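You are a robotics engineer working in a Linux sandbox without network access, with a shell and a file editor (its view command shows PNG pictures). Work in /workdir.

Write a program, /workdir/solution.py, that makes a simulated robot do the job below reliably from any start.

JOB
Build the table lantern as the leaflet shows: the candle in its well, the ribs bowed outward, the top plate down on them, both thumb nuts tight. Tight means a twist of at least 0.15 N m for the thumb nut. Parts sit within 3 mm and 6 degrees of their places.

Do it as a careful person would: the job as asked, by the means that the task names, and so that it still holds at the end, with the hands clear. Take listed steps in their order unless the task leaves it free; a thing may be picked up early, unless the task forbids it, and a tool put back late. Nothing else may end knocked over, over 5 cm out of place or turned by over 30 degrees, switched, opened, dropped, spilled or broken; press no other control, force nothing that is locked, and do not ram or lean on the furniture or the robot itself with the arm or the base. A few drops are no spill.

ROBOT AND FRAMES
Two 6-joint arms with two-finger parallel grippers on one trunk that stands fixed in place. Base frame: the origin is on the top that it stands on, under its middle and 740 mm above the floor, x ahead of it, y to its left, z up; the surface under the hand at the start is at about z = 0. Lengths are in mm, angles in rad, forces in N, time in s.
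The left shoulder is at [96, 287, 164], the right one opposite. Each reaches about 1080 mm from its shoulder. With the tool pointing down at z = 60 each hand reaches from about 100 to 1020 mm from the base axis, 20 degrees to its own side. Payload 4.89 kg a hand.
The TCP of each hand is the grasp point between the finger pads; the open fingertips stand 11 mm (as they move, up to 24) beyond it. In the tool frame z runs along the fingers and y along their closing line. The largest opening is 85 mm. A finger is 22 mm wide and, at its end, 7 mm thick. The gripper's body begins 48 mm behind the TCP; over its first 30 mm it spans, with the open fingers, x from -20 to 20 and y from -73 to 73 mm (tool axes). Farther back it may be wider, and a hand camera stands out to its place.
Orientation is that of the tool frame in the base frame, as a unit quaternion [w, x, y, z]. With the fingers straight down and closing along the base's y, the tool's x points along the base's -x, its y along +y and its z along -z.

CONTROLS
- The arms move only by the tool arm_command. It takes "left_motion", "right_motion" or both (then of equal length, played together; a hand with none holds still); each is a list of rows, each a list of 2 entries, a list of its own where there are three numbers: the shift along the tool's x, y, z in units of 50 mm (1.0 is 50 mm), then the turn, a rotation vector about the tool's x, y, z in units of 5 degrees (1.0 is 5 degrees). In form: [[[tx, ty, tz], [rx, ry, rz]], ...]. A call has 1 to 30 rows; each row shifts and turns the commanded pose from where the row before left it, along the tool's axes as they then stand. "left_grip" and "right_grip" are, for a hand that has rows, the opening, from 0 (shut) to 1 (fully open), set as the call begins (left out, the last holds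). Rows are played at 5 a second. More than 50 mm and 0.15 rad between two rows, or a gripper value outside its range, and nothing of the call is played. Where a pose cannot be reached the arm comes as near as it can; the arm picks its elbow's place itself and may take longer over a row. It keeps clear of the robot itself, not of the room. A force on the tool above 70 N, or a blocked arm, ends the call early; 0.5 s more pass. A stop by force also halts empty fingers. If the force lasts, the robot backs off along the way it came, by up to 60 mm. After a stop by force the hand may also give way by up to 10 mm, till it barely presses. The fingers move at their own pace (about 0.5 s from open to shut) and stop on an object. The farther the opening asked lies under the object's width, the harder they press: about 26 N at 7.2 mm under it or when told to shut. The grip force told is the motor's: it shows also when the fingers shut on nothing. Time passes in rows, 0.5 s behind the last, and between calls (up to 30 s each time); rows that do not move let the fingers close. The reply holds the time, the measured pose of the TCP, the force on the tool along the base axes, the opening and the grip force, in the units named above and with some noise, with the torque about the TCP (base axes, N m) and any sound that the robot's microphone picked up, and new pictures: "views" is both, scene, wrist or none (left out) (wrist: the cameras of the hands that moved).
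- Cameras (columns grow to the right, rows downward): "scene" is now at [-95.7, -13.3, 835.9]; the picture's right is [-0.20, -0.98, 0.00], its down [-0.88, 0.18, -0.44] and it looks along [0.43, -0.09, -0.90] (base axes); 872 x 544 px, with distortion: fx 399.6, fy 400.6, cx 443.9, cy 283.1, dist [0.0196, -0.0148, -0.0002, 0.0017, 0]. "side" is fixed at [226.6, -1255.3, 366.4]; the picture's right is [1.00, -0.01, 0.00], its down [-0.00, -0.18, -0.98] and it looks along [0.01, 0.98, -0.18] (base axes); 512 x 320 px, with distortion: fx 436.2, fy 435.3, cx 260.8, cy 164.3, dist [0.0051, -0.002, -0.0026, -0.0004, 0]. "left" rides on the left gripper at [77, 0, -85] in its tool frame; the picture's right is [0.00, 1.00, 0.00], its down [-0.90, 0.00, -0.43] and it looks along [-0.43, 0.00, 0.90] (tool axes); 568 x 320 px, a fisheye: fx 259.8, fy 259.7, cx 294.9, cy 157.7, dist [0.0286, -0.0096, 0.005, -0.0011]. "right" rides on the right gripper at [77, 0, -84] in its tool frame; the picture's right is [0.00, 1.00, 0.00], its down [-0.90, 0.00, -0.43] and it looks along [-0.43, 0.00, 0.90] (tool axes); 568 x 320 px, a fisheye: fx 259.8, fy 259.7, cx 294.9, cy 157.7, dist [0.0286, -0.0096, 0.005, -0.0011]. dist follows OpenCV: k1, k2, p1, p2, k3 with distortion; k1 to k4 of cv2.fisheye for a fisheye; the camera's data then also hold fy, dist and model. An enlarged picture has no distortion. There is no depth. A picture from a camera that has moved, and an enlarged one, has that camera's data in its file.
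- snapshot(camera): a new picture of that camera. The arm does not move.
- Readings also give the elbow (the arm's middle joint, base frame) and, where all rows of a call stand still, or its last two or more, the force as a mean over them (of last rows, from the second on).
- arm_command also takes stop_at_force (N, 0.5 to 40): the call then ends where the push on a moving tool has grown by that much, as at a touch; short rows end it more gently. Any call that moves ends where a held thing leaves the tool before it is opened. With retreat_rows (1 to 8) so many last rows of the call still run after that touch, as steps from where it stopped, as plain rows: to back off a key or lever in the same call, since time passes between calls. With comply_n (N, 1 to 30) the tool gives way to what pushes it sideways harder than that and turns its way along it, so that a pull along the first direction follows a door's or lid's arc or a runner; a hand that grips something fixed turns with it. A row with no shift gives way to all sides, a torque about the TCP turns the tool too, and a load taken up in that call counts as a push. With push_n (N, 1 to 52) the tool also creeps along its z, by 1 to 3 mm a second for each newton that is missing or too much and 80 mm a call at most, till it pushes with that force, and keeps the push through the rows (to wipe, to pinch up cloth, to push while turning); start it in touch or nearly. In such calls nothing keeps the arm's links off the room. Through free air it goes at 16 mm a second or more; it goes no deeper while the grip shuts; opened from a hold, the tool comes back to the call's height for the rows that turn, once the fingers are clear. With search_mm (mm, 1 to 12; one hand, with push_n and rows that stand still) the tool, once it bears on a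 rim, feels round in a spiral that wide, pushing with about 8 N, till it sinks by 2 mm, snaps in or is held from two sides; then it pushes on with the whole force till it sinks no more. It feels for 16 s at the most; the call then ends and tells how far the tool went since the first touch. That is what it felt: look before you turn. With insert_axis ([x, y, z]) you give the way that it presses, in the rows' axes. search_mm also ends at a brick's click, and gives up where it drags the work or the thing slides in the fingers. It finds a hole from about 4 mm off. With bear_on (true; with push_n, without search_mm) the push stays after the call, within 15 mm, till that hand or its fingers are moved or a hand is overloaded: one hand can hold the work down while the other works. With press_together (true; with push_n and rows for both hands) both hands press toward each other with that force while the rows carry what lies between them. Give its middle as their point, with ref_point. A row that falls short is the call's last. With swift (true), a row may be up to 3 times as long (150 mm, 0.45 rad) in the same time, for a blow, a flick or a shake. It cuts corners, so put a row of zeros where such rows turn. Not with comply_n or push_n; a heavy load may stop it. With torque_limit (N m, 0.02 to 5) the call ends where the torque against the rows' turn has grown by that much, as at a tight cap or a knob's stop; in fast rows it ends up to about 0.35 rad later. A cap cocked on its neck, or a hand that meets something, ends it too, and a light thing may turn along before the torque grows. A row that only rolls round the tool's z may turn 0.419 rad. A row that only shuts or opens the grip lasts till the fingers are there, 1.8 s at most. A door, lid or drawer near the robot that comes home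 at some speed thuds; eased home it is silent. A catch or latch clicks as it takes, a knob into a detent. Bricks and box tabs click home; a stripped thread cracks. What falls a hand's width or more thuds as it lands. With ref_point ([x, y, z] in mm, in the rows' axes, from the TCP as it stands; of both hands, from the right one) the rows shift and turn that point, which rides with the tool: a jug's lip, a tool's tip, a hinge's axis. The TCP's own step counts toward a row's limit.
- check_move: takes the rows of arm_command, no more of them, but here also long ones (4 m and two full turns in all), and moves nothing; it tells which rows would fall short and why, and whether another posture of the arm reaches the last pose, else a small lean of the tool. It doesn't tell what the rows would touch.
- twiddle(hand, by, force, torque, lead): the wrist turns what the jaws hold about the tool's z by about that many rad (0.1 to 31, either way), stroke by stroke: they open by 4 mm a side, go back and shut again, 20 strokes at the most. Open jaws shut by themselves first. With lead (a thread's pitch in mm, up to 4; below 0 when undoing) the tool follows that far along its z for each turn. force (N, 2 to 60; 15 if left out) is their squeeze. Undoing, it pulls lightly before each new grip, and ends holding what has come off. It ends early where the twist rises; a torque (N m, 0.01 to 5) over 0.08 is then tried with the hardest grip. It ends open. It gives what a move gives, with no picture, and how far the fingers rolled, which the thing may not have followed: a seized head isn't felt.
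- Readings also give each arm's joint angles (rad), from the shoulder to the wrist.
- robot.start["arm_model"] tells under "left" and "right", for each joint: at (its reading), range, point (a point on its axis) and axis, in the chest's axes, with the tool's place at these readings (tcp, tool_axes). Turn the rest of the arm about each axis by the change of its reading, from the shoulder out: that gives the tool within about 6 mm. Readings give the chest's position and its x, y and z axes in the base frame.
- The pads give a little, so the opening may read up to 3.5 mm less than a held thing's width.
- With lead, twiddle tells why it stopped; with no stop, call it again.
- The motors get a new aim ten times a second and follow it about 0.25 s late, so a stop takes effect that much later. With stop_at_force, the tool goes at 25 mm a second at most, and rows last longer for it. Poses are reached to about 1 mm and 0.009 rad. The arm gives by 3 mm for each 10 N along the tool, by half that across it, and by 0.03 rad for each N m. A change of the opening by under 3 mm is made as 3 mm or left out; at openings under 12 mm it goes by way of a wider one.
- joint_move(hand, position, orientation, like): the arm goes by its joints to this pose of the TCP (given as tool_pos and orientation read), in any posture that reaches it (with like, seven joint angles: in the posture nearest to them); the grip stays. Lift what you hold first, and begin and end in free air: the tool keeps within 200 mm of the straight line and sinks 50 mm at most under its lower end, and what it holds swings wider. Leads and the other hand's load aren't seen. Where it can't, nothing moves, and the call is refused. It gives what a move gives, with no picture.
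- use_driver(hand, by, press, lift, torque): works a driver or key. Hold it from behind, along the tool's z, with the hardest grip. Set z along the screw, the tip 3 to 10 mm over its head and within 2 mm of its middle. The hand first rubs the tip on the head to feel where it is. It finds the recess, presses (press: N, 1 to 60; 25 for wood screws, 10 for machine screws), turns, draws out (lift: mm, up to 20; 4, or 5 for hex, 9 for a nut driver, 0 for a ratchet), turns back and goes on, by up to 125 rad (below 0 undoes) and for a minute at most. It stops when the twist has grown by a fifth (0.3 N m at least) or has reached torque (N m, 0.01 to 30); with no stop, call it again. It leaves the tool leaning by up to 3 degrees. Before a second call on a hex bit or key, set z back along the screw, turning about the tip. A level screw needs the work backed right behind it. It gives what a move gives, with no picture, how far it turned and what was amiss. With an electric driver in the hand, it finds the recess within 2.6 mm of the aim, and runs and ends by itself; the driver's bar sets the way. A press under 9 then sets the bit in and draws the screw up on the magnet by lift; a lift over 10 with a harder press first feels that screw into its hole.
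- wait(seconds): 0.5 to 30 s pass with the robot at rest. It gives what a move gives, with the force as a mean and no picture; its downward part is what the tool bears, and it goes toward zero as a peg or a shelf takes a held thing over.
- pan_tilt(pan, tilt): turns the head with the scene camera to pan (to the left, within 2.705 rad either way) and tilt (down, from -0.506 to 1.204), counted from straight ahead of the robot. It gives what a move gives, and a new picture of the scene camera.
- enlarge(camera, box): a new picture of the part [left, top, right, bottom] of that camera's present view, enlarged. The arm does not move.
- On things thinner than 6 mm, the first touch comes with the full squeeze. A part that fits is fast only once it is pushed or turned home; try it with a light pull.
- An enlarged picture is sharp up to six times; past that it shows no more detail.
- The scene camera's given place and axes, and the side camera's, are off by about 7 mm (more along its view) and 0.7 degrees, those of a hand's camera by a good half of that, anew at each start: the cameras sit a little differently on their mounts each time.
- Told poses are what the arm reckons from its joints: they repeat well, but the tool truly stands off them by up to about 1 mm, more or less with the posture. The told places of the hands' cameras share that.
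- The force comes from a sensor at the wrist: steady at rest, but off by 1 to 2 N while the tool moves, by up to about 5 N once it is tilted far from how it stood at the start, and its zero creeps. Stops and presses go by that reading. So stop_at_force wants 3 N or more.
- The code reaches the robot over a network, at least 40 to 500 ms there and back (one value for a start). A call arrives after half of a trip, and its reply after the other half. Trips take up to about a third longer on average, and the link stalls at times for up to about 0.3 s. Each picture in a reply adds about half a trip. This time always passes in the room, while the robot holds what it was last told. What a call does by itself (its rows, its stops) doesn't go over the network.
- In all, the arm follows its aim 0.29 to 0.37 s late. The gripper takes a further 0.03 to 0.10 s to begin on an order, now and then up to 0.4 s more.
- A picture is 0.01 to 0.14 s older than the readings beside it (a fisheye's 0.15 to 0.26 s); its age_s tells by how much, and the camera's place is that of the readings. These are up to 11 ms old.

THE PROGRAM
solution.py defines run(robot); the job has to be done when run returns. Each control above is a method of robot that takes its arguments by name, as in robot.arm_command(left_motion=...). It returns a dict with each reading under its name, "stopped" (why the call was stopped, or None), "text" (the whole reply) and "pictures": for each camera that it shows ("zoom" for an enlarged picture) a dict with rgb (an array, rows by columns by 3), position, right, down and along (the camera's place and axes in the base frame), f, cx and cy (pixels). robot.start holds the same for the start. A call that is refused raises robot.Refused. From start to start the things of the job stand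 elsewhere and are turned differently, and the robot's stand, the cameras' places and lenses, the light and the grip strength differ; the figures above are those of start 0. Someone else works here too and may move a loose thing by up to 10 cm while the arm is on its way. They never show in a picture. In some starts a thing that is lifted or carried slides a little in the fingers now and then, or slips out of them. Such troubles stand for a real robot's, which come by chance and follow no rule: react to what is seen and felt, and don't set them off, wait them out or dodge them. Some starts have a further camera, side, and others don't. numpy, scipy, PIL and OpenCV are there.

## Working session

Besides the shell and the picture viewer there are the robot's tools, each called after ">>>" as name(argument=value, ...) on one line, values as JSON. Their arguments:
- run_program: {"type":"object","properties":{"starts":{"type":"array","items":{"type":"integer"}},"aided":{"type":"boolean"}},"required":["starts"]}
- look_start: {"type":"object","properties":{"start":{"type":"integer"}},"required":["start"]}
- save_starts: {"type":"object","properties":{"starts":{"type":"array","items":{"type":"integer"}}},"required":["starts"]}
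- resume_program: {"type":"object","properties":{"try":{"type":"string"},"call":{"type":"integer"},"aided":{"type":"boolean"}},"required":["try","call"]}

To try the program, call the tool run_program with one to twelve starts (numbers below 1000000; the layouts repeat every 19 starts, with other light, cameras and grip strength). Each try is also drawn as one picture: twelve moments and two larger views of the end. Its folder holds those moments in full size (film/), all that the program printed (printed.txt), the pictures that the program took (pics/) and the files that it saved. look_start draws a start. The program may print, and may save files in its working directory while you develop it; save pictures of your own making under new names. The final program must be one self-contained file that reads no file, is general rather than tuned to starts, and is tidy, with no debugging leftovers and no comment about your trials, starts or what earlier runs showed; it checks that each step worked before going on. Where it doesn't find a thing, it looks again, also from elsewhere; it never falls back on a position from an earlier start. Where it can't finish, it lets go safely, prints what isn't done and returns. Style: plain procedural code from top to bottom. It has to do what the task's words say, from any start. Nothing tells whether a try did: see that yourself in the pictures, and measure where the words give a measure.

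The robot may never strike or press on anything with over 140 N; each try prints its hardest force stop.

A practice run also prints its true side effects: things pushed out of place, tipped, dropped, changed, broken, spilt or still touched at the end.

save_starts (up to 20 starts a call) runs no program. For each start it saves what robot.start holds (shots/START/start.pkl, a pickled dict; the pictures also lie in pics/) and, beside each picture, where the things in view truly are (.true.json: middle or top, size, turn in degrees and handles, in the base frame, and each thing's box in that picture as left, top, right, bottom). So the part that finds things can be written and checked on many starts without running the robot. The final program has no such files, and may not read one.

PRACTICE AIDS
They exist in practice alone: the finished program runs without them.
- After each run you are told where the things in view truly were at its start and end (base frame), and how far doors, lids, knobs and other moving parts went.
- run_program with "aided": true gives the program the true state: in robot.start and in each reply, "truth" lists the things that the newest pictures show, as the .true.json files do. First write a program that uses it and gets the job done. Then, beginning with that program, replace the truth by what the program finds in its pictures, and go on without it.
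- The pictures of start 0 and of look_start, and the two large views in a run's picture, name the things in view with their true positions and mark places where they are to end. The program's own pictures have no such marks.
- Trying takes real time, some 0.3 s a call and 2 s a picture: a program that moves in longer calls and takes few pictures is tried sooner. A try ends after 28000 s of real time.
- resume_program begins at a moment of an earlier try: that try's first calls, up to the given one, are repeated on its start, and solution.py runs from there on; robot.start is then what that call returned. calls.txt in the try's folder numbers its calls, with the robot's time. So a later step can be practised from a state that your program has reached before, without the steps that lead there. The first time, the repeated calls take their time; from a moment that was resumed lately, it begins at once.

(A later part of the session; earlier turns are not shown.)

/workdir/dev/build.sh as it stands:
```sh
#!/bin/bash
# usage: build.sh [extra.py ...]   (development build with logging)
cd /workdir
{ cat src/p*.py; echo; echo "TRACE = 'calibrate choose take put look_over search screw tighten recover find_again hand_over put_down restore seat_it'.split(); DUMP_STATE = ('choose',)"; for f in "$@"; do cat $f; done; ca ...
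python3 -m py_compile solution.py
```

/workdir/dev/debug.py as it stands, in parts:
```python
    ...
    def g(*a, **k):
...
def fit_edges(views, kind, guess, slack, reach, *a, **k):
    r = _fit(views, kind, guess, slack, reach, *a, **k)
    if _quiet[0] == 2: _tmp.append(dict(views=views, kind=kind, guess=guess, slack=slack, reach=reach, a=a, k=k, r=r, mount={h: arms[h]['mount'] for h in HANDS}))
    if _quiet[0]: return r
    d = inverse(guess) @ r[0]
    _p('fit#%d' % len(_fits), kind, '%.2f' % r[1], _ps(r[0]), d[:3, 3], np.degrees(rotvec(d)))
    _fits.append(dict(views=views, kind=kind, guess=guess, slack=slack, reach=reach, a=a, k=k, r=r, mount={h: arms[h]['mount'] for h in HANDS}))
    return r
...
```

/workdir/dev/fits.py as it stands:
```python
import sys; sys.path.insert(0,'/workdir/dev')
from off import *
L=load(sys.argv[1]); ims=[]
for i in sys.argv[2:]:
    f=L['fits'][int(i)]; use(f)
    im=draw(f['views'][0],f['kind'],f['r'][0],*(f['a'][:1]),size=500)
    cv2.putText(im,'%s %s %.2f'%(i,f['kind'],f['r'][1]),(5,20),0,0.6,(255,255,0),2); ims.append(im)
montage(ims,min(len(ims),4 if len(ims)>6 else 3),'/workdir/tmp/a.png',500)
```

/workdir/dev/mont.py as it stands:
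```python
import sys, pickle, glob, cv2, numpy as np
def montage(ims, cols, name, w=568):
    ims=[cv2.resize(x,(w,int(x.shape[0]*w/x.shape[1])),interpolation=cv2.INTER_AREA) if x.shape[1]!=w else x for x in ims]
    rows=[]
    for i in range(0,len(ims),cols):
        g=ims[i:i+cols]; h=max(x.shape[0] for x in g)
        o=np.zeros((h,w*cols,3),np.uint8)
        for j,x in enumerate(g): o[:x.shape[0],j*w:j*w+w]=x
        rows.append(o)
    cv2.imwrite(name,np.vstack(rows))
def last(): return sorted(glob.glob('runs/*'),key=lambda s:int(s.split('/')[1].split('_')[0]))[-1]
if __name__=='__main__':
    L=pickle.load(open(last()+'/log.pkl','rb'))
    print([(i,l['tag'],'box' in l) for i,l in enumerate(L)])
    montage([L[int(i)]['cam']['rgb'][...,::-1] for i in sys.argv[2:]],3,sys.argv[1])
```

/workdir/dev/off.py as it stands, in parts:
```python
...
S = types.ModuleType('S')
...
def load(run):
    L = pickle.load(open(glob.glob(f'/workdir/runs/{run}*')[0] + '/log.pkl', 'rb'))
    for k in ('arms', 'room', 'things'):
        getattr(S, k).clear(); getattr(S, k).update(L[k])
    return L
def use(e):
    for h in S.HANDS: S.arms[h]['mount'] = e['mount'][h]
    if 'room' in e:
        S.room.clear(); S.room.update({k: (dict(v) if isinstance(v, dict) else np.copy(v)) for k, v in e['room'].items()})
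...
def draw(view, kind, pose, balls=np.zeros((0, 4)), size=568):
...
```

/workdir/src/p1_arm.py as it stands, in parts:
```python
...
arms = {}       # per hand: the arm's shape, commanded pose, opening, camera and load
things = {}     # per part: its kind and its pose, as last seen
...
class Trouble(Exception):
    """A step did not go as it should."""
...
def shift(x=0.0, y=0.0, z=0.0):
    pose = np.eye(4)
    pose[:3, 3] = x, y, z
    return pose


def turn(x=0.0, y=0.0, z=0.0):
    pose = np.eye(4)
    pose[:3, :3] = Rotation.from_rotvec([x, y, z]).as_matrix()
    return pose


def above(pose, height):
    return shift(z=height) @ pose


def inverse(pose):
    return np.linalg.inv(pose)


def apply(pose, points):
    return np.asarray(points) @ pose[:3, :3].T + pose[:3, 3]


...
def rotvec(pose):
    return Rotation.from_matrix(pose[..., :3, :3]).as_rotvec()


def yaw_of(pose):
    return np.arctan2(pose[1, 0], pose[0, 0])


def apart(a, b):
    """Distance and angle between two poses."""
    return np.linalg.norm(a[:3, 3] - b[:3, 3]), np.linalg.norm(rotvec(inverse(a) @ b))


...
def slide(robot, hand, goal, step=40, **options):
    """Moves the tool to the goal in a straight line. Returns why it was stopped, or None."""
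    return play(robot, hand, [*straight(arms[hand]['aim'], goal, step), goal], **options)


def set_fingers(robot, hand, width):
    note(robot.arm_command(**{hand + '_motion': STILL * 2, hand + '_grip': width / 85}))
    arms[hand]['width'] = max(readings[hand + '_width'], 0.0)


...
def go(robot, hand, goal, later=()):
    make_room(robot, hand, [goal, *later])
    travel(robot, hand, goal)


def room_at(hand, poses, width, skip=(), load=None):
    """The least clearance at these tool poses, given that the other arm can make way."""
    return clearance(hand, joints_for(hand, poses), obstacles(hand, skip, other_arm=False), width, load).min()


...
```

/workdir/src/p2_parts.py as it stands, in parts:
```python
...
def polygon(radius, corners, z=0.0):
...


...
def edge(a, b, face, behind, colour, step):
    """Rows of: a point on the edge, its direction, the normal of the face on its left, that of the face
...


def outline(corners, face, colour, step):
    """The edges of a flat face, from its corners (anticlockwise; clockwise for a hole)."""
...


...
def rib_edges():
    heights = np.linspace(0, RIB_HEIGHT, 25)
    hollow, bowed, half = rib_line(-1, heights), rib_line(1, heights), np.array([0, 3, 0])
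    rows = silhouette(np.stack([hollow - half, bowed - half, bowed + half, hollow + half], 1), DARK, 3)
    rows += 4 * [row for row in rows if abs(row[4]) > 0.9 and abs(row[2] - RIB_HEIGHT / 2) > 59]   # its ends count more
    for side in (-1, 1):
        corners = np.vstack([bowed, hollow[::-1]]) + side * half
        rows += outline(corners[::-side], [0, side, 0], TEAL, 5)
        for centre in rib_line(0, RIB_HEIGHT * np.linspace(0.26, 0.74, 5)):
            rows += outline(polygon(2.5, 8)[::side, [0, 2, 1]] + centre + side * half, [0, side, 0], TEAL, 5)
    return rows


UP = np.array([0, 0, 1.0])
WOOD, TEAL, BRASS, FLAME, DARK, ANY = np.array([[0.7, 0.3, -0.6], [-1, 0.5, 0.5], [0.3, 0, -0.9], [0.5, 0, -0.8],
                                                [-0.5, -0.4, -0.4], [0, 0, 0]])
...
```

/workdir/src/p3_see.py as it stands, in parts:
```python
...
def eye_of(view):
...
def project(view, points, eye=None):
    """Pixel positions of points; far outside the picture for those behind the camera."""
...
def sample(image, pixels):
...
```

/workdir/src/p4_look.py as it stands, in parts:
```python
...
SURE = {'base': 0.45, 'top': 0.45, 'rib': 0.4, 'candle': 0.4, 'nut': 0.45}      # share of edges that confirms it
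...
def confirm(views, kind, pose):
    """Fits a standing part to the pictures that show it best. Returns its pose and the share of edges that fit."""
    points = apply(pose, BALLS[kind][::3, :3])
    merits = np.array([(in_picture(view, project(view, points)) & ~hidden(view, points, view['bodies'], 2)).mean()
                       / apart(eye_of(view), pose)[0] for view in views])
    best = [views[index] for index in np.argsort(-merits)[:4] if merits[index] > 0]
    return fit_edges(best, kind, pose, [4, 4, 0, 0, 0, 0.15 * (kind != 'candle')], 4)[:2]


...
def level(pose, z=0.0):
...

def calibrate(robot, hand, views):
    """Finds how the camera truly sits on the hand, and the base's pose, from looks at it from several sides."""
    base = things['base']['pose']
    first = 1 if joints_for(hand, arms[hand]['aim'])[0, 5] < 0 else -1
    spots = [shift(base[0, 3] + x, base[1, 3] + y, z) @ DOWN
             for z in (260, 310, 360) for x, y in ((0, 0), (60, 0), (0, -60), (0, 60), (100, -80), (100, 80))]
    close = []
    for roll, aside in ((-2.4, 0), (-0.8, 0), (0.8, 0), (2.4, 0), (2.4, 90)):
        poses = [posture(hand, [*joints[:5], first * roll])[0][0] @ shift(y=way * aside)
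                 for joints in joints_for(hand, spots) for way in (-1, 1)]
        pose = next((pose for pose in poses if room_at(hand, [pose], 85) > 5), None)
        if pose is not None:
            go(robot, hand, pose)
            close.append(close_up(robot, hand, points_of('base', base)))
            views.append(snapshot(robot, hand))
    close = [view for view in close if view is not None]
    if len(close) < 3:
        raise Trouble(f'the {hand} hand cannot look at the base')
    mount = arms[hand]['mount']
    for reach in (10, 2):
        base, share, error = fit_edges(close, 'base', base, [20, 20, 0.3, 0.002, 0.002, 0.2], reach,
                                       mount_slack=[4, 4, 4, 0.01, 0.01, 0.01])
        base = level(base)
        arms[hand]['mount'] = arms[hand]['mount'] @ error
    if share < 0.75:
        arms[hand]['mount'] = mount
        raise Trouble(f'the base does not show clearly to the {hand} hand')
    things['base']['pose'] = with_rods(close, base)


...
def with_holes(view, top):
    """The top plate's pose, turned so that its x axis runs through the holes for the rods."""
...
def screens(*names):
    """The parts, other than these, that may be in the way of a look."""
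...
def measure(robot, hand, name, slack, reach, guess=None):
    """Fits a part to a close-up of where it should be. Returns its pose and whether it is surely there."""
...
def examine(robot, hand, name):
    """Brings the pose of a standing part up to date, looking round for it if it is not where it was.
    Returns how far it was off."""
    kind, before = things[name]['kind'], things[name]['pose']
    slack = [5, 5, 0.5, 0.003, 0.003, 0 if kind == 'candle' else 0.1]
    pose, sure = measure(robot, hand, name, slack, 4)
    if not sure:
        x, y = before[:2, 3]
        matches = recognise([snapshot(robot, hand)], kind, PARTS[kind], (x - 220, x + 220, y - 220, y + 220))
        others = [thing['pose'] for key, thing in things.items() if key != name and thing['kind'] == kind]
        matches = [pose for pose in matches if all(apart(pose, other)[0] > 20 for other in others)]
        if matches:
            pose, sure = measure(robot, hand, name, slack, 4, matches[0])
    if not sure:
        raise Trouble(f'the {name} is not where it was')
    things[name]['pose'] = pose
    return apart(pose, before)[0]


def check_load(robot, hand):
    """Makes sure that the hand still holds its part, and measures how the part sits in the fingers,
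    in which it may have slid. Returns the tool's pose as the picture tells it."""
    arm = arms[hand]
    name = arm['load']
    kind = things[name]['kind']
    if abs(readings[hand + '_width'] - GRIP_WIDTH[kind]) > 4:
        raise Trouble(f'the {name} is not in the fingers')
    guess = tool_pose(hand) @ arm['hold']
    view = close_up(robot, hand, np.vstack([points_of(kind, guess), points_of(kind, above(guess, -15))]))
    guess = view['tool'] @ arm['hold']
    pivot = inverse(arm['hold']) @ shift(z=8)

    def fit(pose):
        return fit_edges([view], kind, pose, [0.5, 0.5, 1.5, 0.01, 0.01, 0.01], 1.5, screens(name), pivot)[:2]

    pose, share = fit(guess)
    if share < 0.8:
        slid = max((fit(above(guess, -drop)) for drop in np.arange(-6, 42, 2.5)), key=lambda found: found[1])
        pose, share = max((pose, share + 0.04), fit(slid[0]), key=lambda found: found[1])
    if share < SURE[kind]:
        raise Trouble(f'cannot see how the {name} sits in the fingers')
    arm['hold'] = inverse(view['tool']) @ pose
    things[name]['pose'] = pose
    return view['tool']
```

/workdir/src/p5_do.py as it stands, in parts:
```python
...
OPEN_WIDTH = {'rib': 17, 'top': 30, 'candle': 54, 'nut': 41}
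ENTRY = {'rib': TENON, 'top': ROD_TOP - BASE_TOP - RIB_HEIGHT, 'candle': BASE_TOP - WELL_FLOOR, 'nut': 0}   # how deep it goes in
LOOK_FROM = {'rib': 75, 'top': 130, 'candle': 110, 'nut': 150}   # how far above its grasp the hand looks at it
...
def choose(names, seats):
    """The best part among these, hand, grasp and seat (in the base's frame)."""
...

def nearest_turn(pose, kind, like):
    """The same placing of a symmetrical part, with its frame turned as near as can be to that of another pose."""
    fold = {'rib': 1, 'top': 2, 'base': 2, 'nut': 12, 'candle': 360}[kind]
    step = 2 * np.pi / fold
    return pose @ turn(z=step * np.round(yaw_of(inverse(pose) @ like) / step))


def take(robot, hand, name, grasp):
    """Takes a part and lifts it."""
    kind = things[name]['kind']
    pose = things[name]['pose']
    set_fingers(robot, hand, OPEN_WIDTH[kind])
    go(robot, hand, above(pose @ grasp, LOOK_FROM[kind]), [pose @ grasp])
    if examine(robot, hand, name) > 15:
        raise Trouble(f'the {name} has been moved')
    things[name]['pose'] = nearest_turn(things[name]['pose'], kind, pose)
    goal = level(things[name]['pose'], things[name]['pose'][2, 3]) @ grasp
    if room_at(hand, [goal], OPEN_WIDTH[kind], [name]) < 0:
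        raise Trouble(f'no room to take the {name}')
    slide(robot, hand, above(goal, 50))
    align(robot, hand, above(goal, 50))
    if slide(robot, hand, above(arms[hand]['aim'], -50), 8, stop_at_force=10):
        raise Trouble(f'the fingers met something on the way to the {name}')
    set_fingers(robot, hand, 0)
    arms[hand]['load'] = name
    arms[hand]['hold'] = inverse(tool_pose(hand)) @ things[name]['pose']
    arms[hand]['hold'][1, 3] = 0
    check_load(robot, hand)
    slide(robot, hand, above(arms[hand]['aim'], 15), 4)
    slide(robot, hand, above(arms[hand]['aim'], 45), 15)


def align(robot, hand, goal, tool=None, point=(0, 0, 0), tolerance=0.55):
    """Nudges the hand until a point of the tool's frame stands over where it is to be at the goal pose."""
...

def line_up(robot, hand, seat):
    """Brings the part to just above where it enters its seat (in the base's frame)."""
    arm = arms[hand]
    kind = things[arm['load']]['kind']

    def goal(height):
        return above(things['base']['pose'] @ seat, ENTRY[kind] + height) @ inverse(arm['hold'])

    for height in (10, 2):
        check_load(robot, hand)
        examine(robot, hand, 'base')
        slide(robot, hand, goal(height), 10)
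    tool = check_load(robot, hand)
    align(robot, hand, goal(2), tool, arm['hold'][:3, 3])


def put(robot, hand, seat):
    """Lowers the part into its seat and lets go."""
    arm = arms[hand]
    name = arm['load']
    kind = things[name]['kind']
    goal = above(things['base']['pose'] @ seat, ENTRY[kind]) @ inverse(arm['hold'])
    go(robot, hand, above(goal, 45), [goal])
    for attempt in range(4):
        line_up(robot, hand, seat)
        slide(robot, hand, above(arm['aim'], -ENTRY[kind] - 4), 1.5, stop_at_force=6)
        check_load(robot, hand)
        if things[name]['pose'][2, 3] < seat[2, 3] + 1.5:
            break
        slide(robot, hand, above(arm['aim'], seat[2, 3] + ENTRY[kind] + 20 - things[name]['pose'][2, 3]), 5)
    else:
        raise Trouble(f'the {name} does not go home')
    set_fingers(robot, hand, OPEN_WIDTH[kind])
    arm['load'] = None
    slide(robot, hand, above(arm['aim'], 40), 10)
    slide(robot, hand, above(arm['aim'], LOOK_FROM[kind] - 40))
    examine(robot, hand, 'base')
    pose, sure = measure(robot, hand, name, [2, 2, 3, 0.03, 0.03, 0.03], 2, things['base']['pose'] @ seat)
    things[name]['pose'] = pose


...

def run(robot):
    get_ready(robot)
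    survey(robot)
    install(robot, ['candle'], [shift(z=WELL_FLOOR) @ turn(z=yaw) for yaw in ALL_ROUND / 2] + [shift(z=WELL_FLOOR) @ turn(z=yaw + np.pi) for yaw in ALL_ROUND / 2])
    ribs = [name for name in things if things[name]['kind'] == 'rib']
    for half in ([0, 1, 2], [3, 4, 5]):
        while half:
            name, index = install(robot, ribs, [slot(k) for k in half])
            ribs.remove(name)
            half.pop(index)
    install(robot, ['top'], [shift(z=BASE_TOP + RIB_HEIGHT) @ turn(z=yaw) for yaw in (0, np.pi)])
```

View /workdir/tmp/a.png

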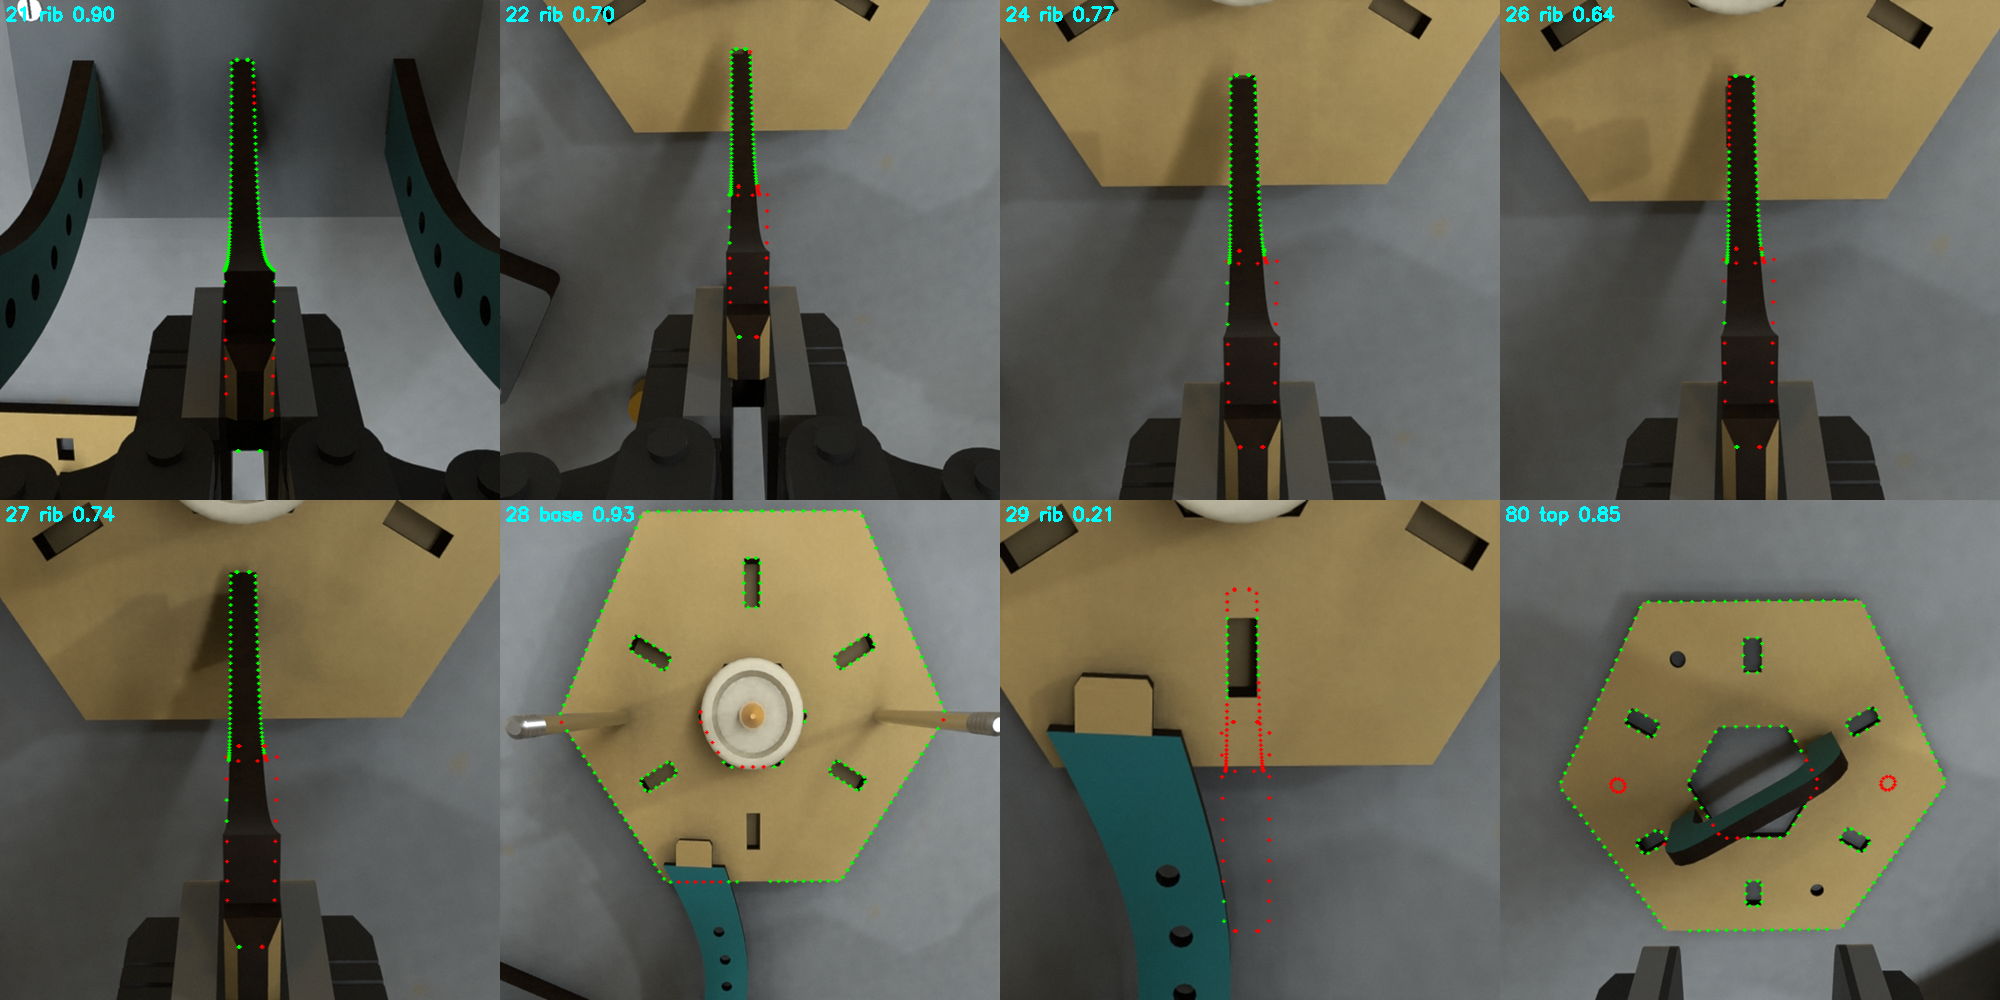

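```bash
cd /workdir; cat > tmp/a.py <<'EOF'
import sys; sys.path.insert(0,'dev')
from off import *
L=load('017'); F=L['fits']; ims=[]
for i in (20,21,39,31):
    f=F[i]; use(f); v=f['views'][0]; P=f['r'][0]
    for z in (125.5,):
        x,y=np.meshgrid(np.arange(-20,18,0.05),np.arange(-6,6,0.05))
        im=S.sample(v['rgb'],S.project(v,S.apply(P,np.dstack([x,y,0*x+z]))))[...,::-1]
        im=(255*(im/255)**0.55).astype(np.uint8).copy()
        for k in range(-20,18,2): cv2.line(im,(int((k+20)/0.05),0),(int((k+20)/0.05),8+10*(k%10==0)),(0,0,255),1)
        for k in range(-6,6): cv2.line(im,(0,int((k+6)/0.05)),(8+10*(k==0),int((k+6)/0.05)),(0,0,255),1)
        ims.append(im); print(S.apply(S.inverse(P),S.eye_of(v)[:3,3]))
montage(ims,2,'tmp/a.png',760)
EOF
python3 tmp/a.py; ls runs/017_start0/film
```

```text
[-49.6   -0.69 262.72]
[-52.85  -1.23 188.33]
[-53.7   -0.99 261.35]
[-53.03  -0.73 187.98]
00_0s.png
01_27s.png
02_53s.png
03_88s.png
04_108s.png
05_139s.png
06_172s.png
07_217s.png
08_256s.png
09_321s.png
10_381s.png
11_452s.png
```

View /workdir/tmp/a.png

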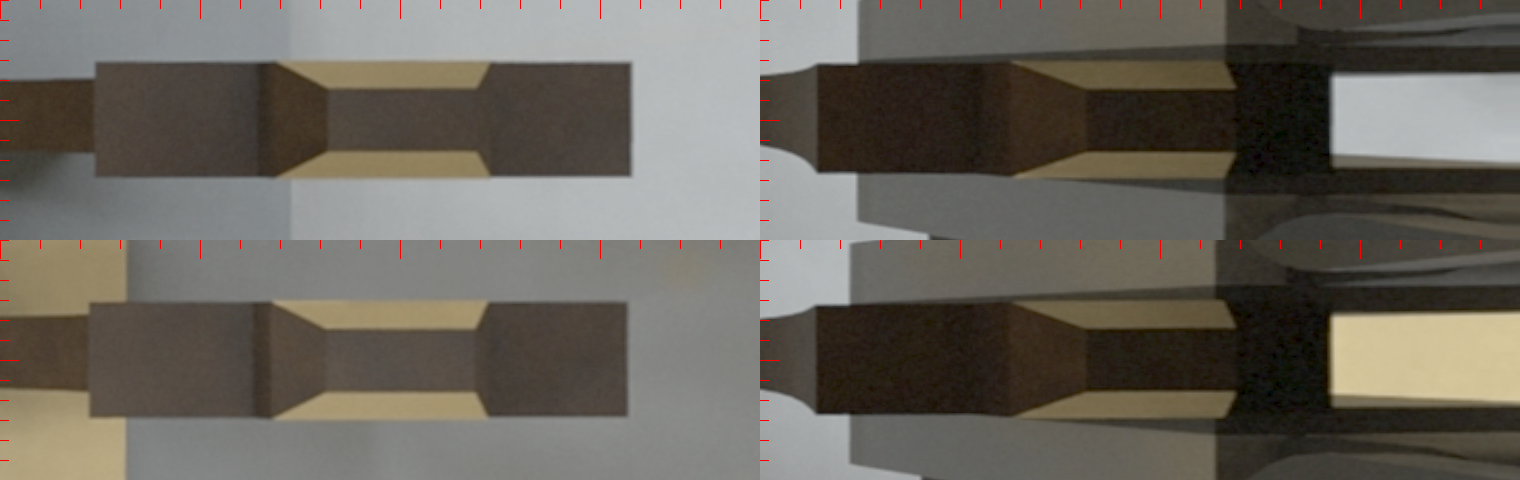

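```bash
cd /workdir; python3 - <<'EOF'
p='src/p2_parts.py'; s=open(p).read()
s=s.replace('''            rows += outline(polygon(2.5, 8)[::side, [0, 2, 1]] + centre + side * half, [0, side, 0], TEAL, 5)
''','''            rows += outline(polygon(2.5, 8)[::side, [0, 2, 1]] + centre + side * half, [0, side, 0], TEAL, 5)
        bevel = np.array([[-5.5, 3, 122.5], [-3.75, 1.55, 125.5], [3.75, 1.55, 125.5], [5.5, 3, 122.5]]) * [side, side, 1]
        for a, b, step in zip(bevel, bevel[1:], (0.35, 1.5, 0.35)):
            rows += edge(a, b, [0, 0.9 * side, 0.44], np.zeros(3), -DARK, step)
''')
open(p,'w').write(s)
EOF
cat > tmp/a.py <<'EOF'
import sys; sys.path.insert(0,'dev')
from off import *
ims=[]
for run,ref,idx in (('017',21,(21,22,24,26,27)),('016',51,(51,52,54,56,57)),('016',21,(21,22,26))):
  L=load(run); F=L['fits']; f=F[ref]; use(f)
  hold=S.inverse(f['views'][0]['tool'])@S.fit_edges(f['views'],'rib',f['guess'],[0.5,0.5,0.3,0.01,0.01,0.01],1.5,*f['a'])[0]
  for i in idx:
    f=F[i]; g=f['views'][0]['tool']@hold
    r=[S.fit_edges(f['views'],f['kind'],S.shift(z=-d)@g,[0.5,0.5,1.5,0.01,0.01,0.01],1.5,*f['a']) for d in np.arange(-5,33,2.5)]
    b=max(r,key=lambda x:x[1]); b=S.fit_edges(f['views'],f['kind'],b[0],[0.5,0.5,1.5,0.01,0.01,0.01],1.5,*f['a']); d=S.inverse(g)@b[0]
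    print(i,' '.join('%d'%(100*x[1]) for x in r),'| %.2f'%b[1],d[:3,3],np.degrees(S.rotvec(d)))
    if i in (22,24,52,26): ims.append(draw(f['views'][0],'rib',b[0],f['a'][0],600))
montage(ims[:6],3,'tmp/a.png',600)
EOF
python3 tmp/a.py
```

```text
21 58 92 92 92 92 53 48 45 37 30 31 32 31 32 30 30 | 0.92 [-0.01 -0.    0.07] [ 0.   -0.01 -0.02]
22 46 45 49 43 55 66 72 57 55 50 48 46 63 62 49 47 | 0.73 [-1.97 -0.1  -8.2 ] [-0.02  1.21  0.14]
24 54 50 61 74 67 80 79 64 63 62 47 45 63 63 62 45 | 0.81 [-1.47 -0.2  -7.11] [-0.05  0.71 -0.04]
26 58 58 66 71 81 81 82 60 58 58 44 41 56 56 58 42 | 0.84 [-0.6  -0.37 -7.73] [-0.14  0.53 -0.05]
27 56 53 62 79 77 85 82 61 57 55 51 49 57 56 54 43 | 0.83 [-0.94 -0.27 -6.01] [-0.04  0.67 -0.04]
51 60 89 89 88 88 47 47 37 33 32 31 26 26 27 25 26 | 0.89 [ 0.    0.   -0.04] [ 0.    0.01 -0.01]
52 44 46 47 52 75 77 86 90 52 52 50 46 45 49 49 46 | 0.90 [ 0.23  0.08 -9.62] [ 0.04  0.39 -0.  ]
54 49 48 51 62 81 88 93 94 54 57 47 46 41 42 43 37 | 0.95 [ 0.26  0.03 -9.64] [0.02 0.38 0.01]
56 47 47 62 61 82 88 94 95 54 54 47 44 41 42 43 40 | 0.95 [-0.13  0.   -9.7 ] [ 0.    0.66 -0.01]
57 47 50 58 61 82 86 95 95 57 56 48 42 51 44 46 35 | 0.95 [-0.32  0.04 -9.41] [ 0.02  0.7  -0.01]
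21 55 87 88 88 58 51 40 42 30 31 35 36 33 36 32 32 | 0.89 [ 0.   -0.01 -0.07] [-0.01  0.02  0.06]
22 91 94 94 94 94 56 51 50 40 45 50 48 43 40 38 37 | 0.95 [-0.03  0.18 -0.15] [ 0.06  0.08 -0.1 ]
26 59 94 94 94 61 58 53 51 42 35 42 38 37 37 31 37 | 0.95 [ 0.03  0.24 -0.08] [ 0.08  0.02 -0.16]
```

```bash
cd /workdir; cat > tmp/a.py <<'EOF'
import sys; sys.path.insert(0,'dev')
from off import *
ims=[]
for run,ref,idx in (('017',21,(22,24,26,27)),('016',51,(52,54,57))):
  L=load(run); F=L['fits']; f=F[ref]; use(f)
  hold=S.inverse(f['views'][0]['tool'])@S.fit_edges(f['views'],'rib',f['guess'],[0.5,0.5,0.3,0.01,0.01,0.01],1.5,*f['a'])[0]
  for i in idx:
    f=F[i]; g=f['views'][0]['tool']@hold; piv=S.shift(0,0,115)
    res=[]
    for pitch in (-0.06,-0.03,0,0.03,0.06):
      for x in (-3,0,3):
        for d in (5,9):
          b=S.fit_edges(f['views'],f['kind'],g@piv@S.shift(x,0,-d)@S.turn(y=pitch)@S.inverse(piv),[2,0.5,2,0.01,0.03,0.01],2,f['a'][0],piv)
          res.append(b)
    res.sort(key=lambda x:-x[1])
    for b in res[:4]:
        d=S.inverse(piv)@S.inverse(g)@b[0]@piv
        print(i,'| %.2f'%b[1],d[:3,3],np.degrees(S.rotvec(d)),end='  ')
    print()
    if i in (22,24,27): ims.append(draw(f['views'][0],'rib',res[0][0],f['a'][0],600))
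montage(ims[:6],3,'tmp/a.png',600)
EOF
python3 tmp/a.py
```

```text
22 | 0.95 [  2.66  -0.03 -11.05] [-0.09  2.06  0.02]  22 | 0.95 [  2.89  -0.03 -11.35] [-0.1   2.16  0.04]  22 | 0.95 [  3.09  -0.03 -11.6 ] [-0.1   2.24  0.05]  22 | 0.95 [  3.16  -0.03 -11.69] [-0.1   2.26  0.04]  
24 | 0.95 [  2.39  -0.04 -10.3 ] [-0.09  1.64 -0.01]  24 | 0.95 [  3.03  -0.03 -11.21] [-0.09  1.89  0.03]  24 | 0.95 [  2.62  -0.04 -10.59] [-0.09  1.74  0.01]  24 | 0.95 [  3.14  -0.03 -11.37] [-0.09  1.93  0.04]  
26 | 0.94 [ 2.12 -0.04 -9.67] [-0.13  1.18  0.05]  26 | 0.93 [  2.46  -0.03 -10.23] [-0.12  1.3   0.07]  26 | 0.93 [ 1.75 -0.04 -9.22] [-0.13  1.03  0.03]  26 | 0.93 [  2.66  -0.03 -10.49] [-0.12  1.37  0.08]  
27 | 0.95 [  2.87  -0.03 -10.88] [-0.11  1.43  0.08]  27 | 0.95 [  2.48  -0.03 -10.28] [-0.11  1.3   0.06]  27 | 0.95 [  2.96  -0.03 -11.02] [-0.11  1.47  0.09]  27 | 0.95 [  2.65  -0.03 -10.51] [-0.11  1.36  0.07]  
52 | 0.91 [ 1.2 -0.  -9.9] [0.04 0.45 0.  ]  52 | 0.90 [ 0.96 -0.01 -9.55] [0.05 0.36 0.  ]  52 | 0.90 [ 0.98 -0.01 -9.59] [0.04 0.38 0.  ]  52 | 0.90 [ 1.04 -0.   -9.67] [0.04 0.4  0.  ]  
54 | 0.95 [ 1.22 -0.01 -9.93] [0.02 0.46 0.01]  54 | 0.95 [ 0.83 -0.02 -9.38] [0.02 0.3  0.01]  54 | 0.95 [ 0.96 -0.01 -9.57] [0.02 0.35 0.01]  54 | 0.95 [ 0.88 -0.02 -9.44] [0.02 0.33 0.01]  
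57 | 0.96 [  1.75   0.01 -10.33] [ 0.02  0.95 -0.01]  57 | 0.96 [  1.85   0.01 -10.45] [ 0.02  1.   -0.01]  57 | 0.95 [ 1.26 -0.01 -9.66] [ 0.03  0.76 -0.  ]  57 | 0.95 [ 1.32 -0.   -9.74] [ 0.02  0.78 -0.01]  
```

View /workdir/tmp/a.png

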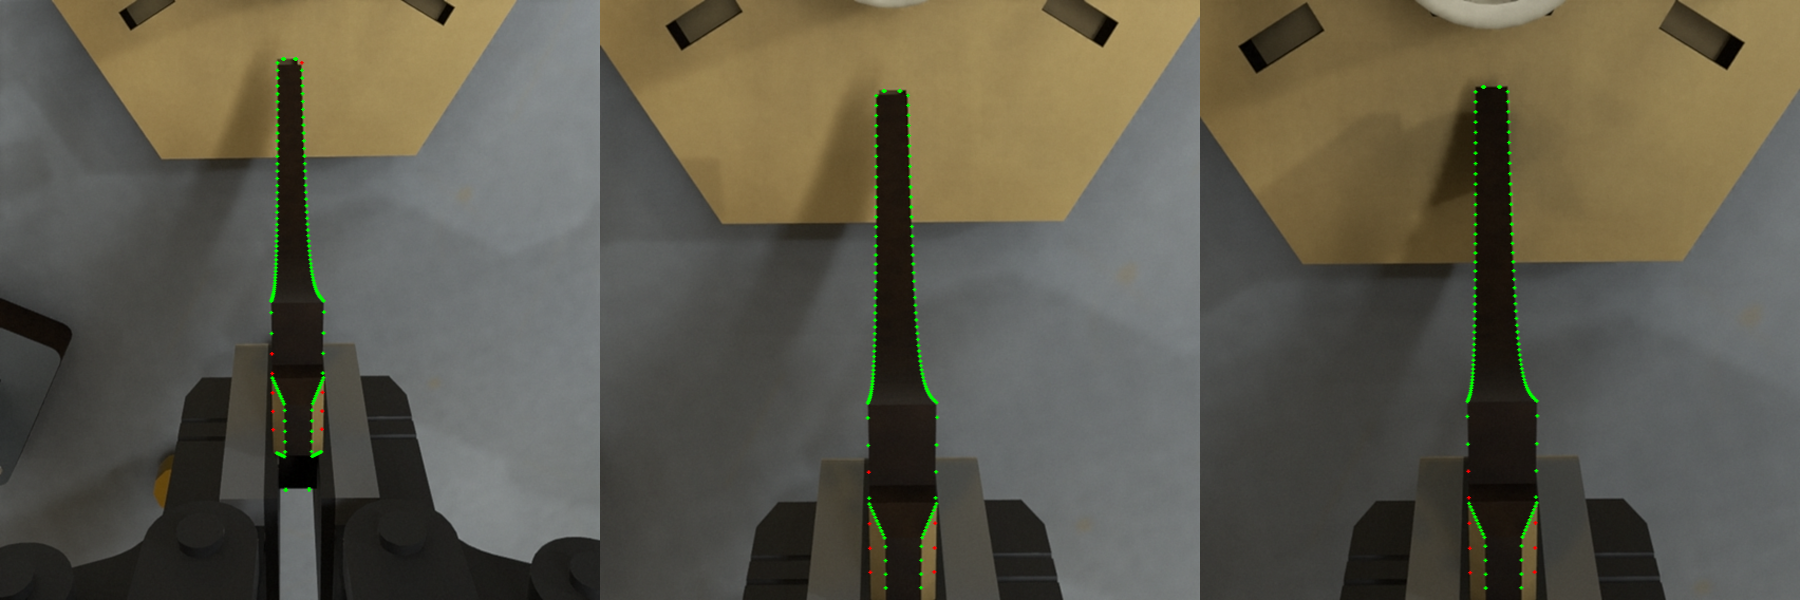

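```bash
cd /workdir; python3 - <<'EOF'
p='src/p4_look.py'; s=open(p).read()
old=s[s.index("    def fit(pose):\n        return fit_edges([view], kind, pose, [0.5"):s.index("    if share < SURE[kind]:\n        raise Trouble(f'cannot see how")]
new='''    def fit(pose, slack, reach):
        return fit_edges([view], kind, pose, slack, reach, screens(name), pivot)[:2]

    pose, share = fit(guess, [0.4, 0.4, 0.6, 0.01, 0.006, 0.01], 1.5)
    if share < 0.85:
        loose = [2, 0.5, 2, 0.01, 0.03, 0.01]
        slid = max((fit(above(guess, -drop), loose, 2) for drop in np.arange(-6, 40, 3)), key=lambda found: found[1])
        slid = fit(slid[0], loose, 2)
        if slid[1] > share + 0.05:
            pose, share = slid
'''
s=s.replace(old,new)
s=s.replace('''    things[name]['pose'] = pose
    return apart(pose, before)[0]
''','''    things[name]['pose'] = nearest_turn(pose, kind, before)
    return apart(things[name]['pose'], before)
''').replace("Returns how far it was off.","Returns how far it was off, as a distance and an angle.")
s=s.replace('''def calibrate(''','''def nearest_turn(pose, kind, like):
    """The same placing of a symmetrical part, with its frame turned as near as can be to that of another pose."""
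    step = 2 * np.pi / {'rib': 1, 'top': 2, 'base': 2, 'nut': 12, 'candle': 360}[kind]
    return pose @ turn(z=step * np.round(yaw_of(inverse(pose) @ like) / step))


def calibrate(''')
s=s.replace('''    return fit_edges(best, kind, pose, [4, 4, 0, 0, 0, 0.15 * (kind != 'candle')], 4)[:2]
''','''    pose, share, _ = fit_edges(best, kind, pose, [4, 4, 0, 0, 0, 0.15 * (kind != 'candle')], 4)
    return (with_holes(best[0], pose) if kind == 'top' and best else pose), share
''')
open(p,'w').write(s)
p='src/p5_do.py'; s=open(p).read()
s=s[:s.index("def nearest_turn(")]+s[s.index("def take("):]
old=s[s.index("def take("):s.index("    slide(robot, hand, above(goal, 50))\n")]
new='''def take(robot, hand, name, grasp):
    """Takes a part from just above it, and lifts it."""
    kind = things[name]['kind']
    goal = level(things[name]['pose'], things[name]['pose'][2, 3]) @ grasp
    if room_at(hand, [goal], OPEN_WIDTH[kind], [name]) < 0:
        raise Trouble(f'no room to take the {name}')
'''
s=s.replace(old,new)
old=s[s.index("def line_up("):s.index("def run(")]
new='''def line_up(robot, hand, seat):
    """Brings the part to just above where it enters its seat (in the base's frame)."""
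    arm = arms[hand]
    kind = things[arm['load']]['kind']

    def goal(height):
        return above(things['base']['pose'] @ seat, ENTRY[kind] + height) @ inverse(arm['hold'])

    for height in (8, 2):
        check_load(robot, hand)
        examine(robot, hand, 'base')
        slide(robot, hand, goal(height), 10)
    tool = check_load(robot, hand)
    align(robot, hand, goal(2), tool, arm['hold'][:3, 3])


def put(robot, hand, seat):
    """Lowers the part into its seat until it is felt and seen to be home, and lets go."""
    arm = arms[hand]
    name = arm['load']
    kind = things[name]['kind']
    goal = above(things['base']['pose'] @ seat, ENTRY[kind]) @ inverse(arm['hold'])
    go(robot, hand, above(goal, 45) @ shift(y=9), [goal])
    for offset in ((0, 0), (0, 0), (1.8, 0), (-1.8, 0), (0, 1.5), (0, -1.5), (3.5, 0), (-3.5, 0)):
        line_up(robot, hand, seat @ shift(*offset))
        touched = slide(robot, hand, above(arm['aim'], -ENTRY[kind] - 10), 1.5, stop_at_force=6)
        check_load(robot, hand)
        if touched and things[name]['pose'][2, 3] < seat[2, 3] + 2.5:
            break
        slide(robot, hand, above(arm['aim'], seat[2, 3] + ENTRY[kind] + 20 - things[name]['pose'][2, 3]), 5)
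    else:
        raise Trouble(f'the {name} does not go home')
    set_fingers(robot, hand, OPEN_WIDTH[kind])
    arm['load'] = None
    slide(robot, hand, above(arm['aim'], 40), 10)
    slide(robot, hand, above(arm['aim'], LOOK_FROM[kind] - 40))
    examine(robot, hand, 'base')
    pose, sure = measure(robot, hand, name, [2, 2, 3, 0.03, 0.03, 0.03], 2, things['base']['pose'] @ seat)
    things[name]['pose'] = pose


def install(robot, names, seats):
    for attempt in range(4):
        name, hand, grasp, index = choose(names, seats)
        kind, pose = things[name]['kind'], things[name]['pose']
        set_fingers(robot, hand, OPEN_WIDTH[kind])
        go(robot, hand, above(pose @ grasp, LOOK_FROM[kind]), [pose @ grasp])
        distance, angle = examine(robot, hand, name)
        if distance < 8 and angle < 0.3:
            break
    take(robot, hand, name, grasp)
    put(robot, hand, seats[index])
    return name, index


'''
s=s.replace(old,new)
open(p,'w').write(s)
EOF
dev/build.sh
cat > dev/lg.sh <<'EOF'
#!/bin/bash
# compact log of a run
f=$(ls -d /workdir/runs/$1*/ | head -1)log.txt
grep -v "  -> \|choose\|cand \|spot#\|search \| room " $f | grep -v "fit#[0-9]* base 0.[89]\|fit#[0-9]* base 1.0\|fit#[0-9]* rods\|load#[0-9]* rib 0.[89]. (first 0.[89]\|stop_at_force.: 10.*w [0-9.]* $" | cut -c1-${2:-150}
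EOF
chmod +x dev/lg.sh
```

```text
(no output)
```

>>> run_program(starts=[0], aided=true)

```text
start 0: the program ran to its end; ended at 436 s after 256 calls; force stops 0; side effects: none; picture: runs/018_start0/film.png
truly, at the start (base frame, mm): lantern base middle [242.0, 20.0, 78.0], turned -153.0 degrees; electric candle middle [393.0, 296.0, 35.0], turned 33.0 degrees; lantern rib middle [270.0, 226.0, 75.0], turned 90.0 degrees; lantern rib middle [315.0, 226.0, 75.0], turned 90.0 degrees; lantern rib middle [360.0, 226.0, 75.0], turned 90.0 degrees; lantern rib middle [270.0, -127.0, 75.0], turned -90.0 degrees; lantern rib middle [315.0, -127.0, 75.0], turned -90.0 degrees; lantern rib middle [360.0, -127.0, 75.0], turned -90.0 degrees; top plate middle [242.0, -310.0, 24.0], turned 177.0 degrees; thumb nut middle [170.0, 161.0, 8.0], turned -126.0 degrees; thumb nut middle [184.0, 228.0, 8.0], turned -90.0 degrees; leaflet middle [543.0, -7.0, 133.0], turned -87.0 degrees
truly, at the end (base frame, mm): lantern base middle [242.0, 19.0, 78.0], turned -153.0 degrees; electric candle middle [243.0, 19.0, 41.0], turned 76.0 degrees; lantern rib middle [188.0, 22.0, 75.0], turned 177.0 degrees; lantern rib middle [272.0, 65.0, 75.0], turned 57.0 degrees; lantern rib middle [218.0, 68.0, 75.0], turned 117.0 degrees; lantern rib middle [267.0, -29.0, 75.0], turned -63.0 degrees; lantern rib middle [213.0, -26.0, 75.0], turned -122.0 degrees; lantern rib middle [297.0, 17.0, 75.0], turned -3.0 degrees; top plate middle [243.0, 19.0, 162.0], turned 27.0 degrees; thumb nut middle [170.0, 161.0, 8.0], turned -126.0 degrees; thumb nut middle [184.0, 228.0, 8.0], turned -90.0 degrees; leaflet middle [543.0, -7.0, 133.0], turned -87.0 degrees
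```

```bash
cd /workdir; dev/lg.sh 018 | tail -32; n=$(grep -o "load#[0-9]* top" runs/018_start0/log.txt | head -1 | tr -dc 0-9); python3 dev/fits.py 018 $n $((n+1)) $((n+2)) $((n+4)) $((n+5)) $((n+6)) $((n+7)) $((n+8))
```

```text
 150  269 put  left (-0.0 -48.0 18.0|-90.0 t0.0)
 160  284  play left {'stop_at_force': 6} (273.6 -40.5 123.6|117.5 t0.1) short [0.85 0.3  7.37] F [-0.4, -0.3, 1.4] w 6.0 stopped in row 14 (left hand
 166  289  fit#59 rib 0.86 (264.0 -22.8 18.7|-62.9 t0.9) [-0.16  0.01  0.31] [0.92 0.17 0.05]
 169  294 fit#60 rib 0.80 (314.9 -120.2 18.1|-90.1 t0.1) [-0.39  0.25  0.08] [0.07 0.12 1.65]
 169  294 take  left rib 5 (20.0 0.0 105.0|180.0 t0.0)
 175  306 put  left (-41.6 -24.0 18.0|-150.0 t0.0)
 177  310   load#62 rib 0.94 (first 0.56) (222.3 -27.5 71.9|-122.6 t1.7) [ 2.18  0.01 -3.75] [ 0.02 -1.59 -0.02] SLID
 186  324  play left {'stop_at_force': 6} (205.9 -37.7 126.6|57.6 t1.4) short [-0.41 -0.4   8.51] F [-0.2, -1.0, 1.2] w 6.0 stopped in row 13 (left ha
 192  330  fit#69 rib 0.89 (216.1 -20.1 18.2|-122.6 t0.1) [-0.08 -0.11 -0.19] [0.05 0.14 0.3 ]
 195  335 fit#70 rib 0.83 (360.1 -120.0 18.1|-90.2 t0.2) [0.19 0.15 0.14] [ 0.1   0.15 -0.78]
 195  335 take  left rib 1 (20.0 0.0 105.0|180.0 t0.0)
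 201  346 put  left (41.6 -24.0 18.0|-30.0 t0.0)
 210  360  play left {'stop_at_force': 6} (310.5 16.9 123.5|177.7 t0.4) short [0.43 0.12 7.94] F [0.0, -0.1, 1.5] w 6.0 stopped in row 13 (left hand):
 216  366  fit#79 rib 0.86 (290.1 17.7 18.4|-2.7 t0.8) [-0.14  0.03  0.01] [0.7  0.11 0.25]
 219  373 fit#80 top 0.91 (241.5 -309.8 0.1|177.3 t0.1) [-0.12  0.27  0.1 ] [-0.06  0.    0.13]
 219  373 take  left top (0.0 0.0 36.0|-90.0 t0.0)
 224  382   load#81 top 0.86 (first 0.84) (241.2 -310.1 0.2|177.3 t0.0) [0.47 0.15 0.07] [-0.1   0.02  0.08] 
 226  387 put  left (0.0 0.0 138.0|0.0 t0.0)
 228  394   load#82 top 0.84 (first 0.83) (234.2 15.3 201.4|27.1 t0.1) [ 0.06  0.01 -0.01] [-0.13  0.1   0.03] 
 229  394  fit#83 base 0.72 (242.1 20.2 0.4|27.0 t0.1) [-0.13  0.18 -0.05] [-0.01 -0.   -0.02]
 231  397   load#84 top 0.84 (first 0.69) (242.3 20.2 160.7|27.1 t0.1) [ 0.01  0.06 -3.72] [-0.08  0.03  0.02] SLID
 234  400   load#86 top 0.84 (first 0.83) (242.4 20.2 158.5|27.1 t0.1) [ 0.01 -0.01  0.01] [0. 0. 0.] 
 235  405  play left {'stop_at_force': 6} (242.7 19.4 183.0|-62.7 t0.2) short [ 0.77 -0.37 12.75] F [-0.2, 0.1, 1.8] w 5.7 stopped in row 14 (left han
 236  405   load#87 top 0.86 (first 0.86) (243.4 20.2 143.2|27.2 t0.6) [0.28 0.03 0.1 ] [-0.03 -0.43  0.03] 
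 238  409   load#88 top 0.84 (first 0.84) (242.4 20.3 175.7|27.1 t0.2) [-0.21 -0.03 -0.05] [-0.01  0.31 -0.04] 
 241  412   load#90 top 0.84 (first 0.83) (242.2 20.4 163.8|27.1 t0.1) [-0.04 -0.    0.01] [ 0.01  0.06 -0.01] 
 244  415   load#92 top 0.85 (first 0.84) (242.2 20.7 158.1|27.1 t0.1) [0.   0.01 0.  ] [0.01 0.02 0.01] 
 250  428  play left {'stop_at_force': 6} (242.5 19.4 178.2|-62.7 t0.3) short [-0.5   0.13  7.77] F [-0.1, 0.1, 1.0] w 5.7 stopped in row 17 (left han
 251  428   load#93 top 0.87 (first 0.84) (242.9 20.0 138.4|27.1 t0.2) [-0.09  0.02  0.04] [ 0.    0.12 -0.01] 
 255  435  fit#94 base 0.57 (242.1 19.8 0.1|27.2 t0.0) [-0.26 -0.11  0.02] [-0.   -0.   -0.01]
 256  435  fit#95 top 0.94 (242.6 19.9 138.3|27.1 t0.3) [ 0.32 -0.23  0.23] [-0.17  0.16 -0.01]
 256  435 end; real 417 cpu 32
```

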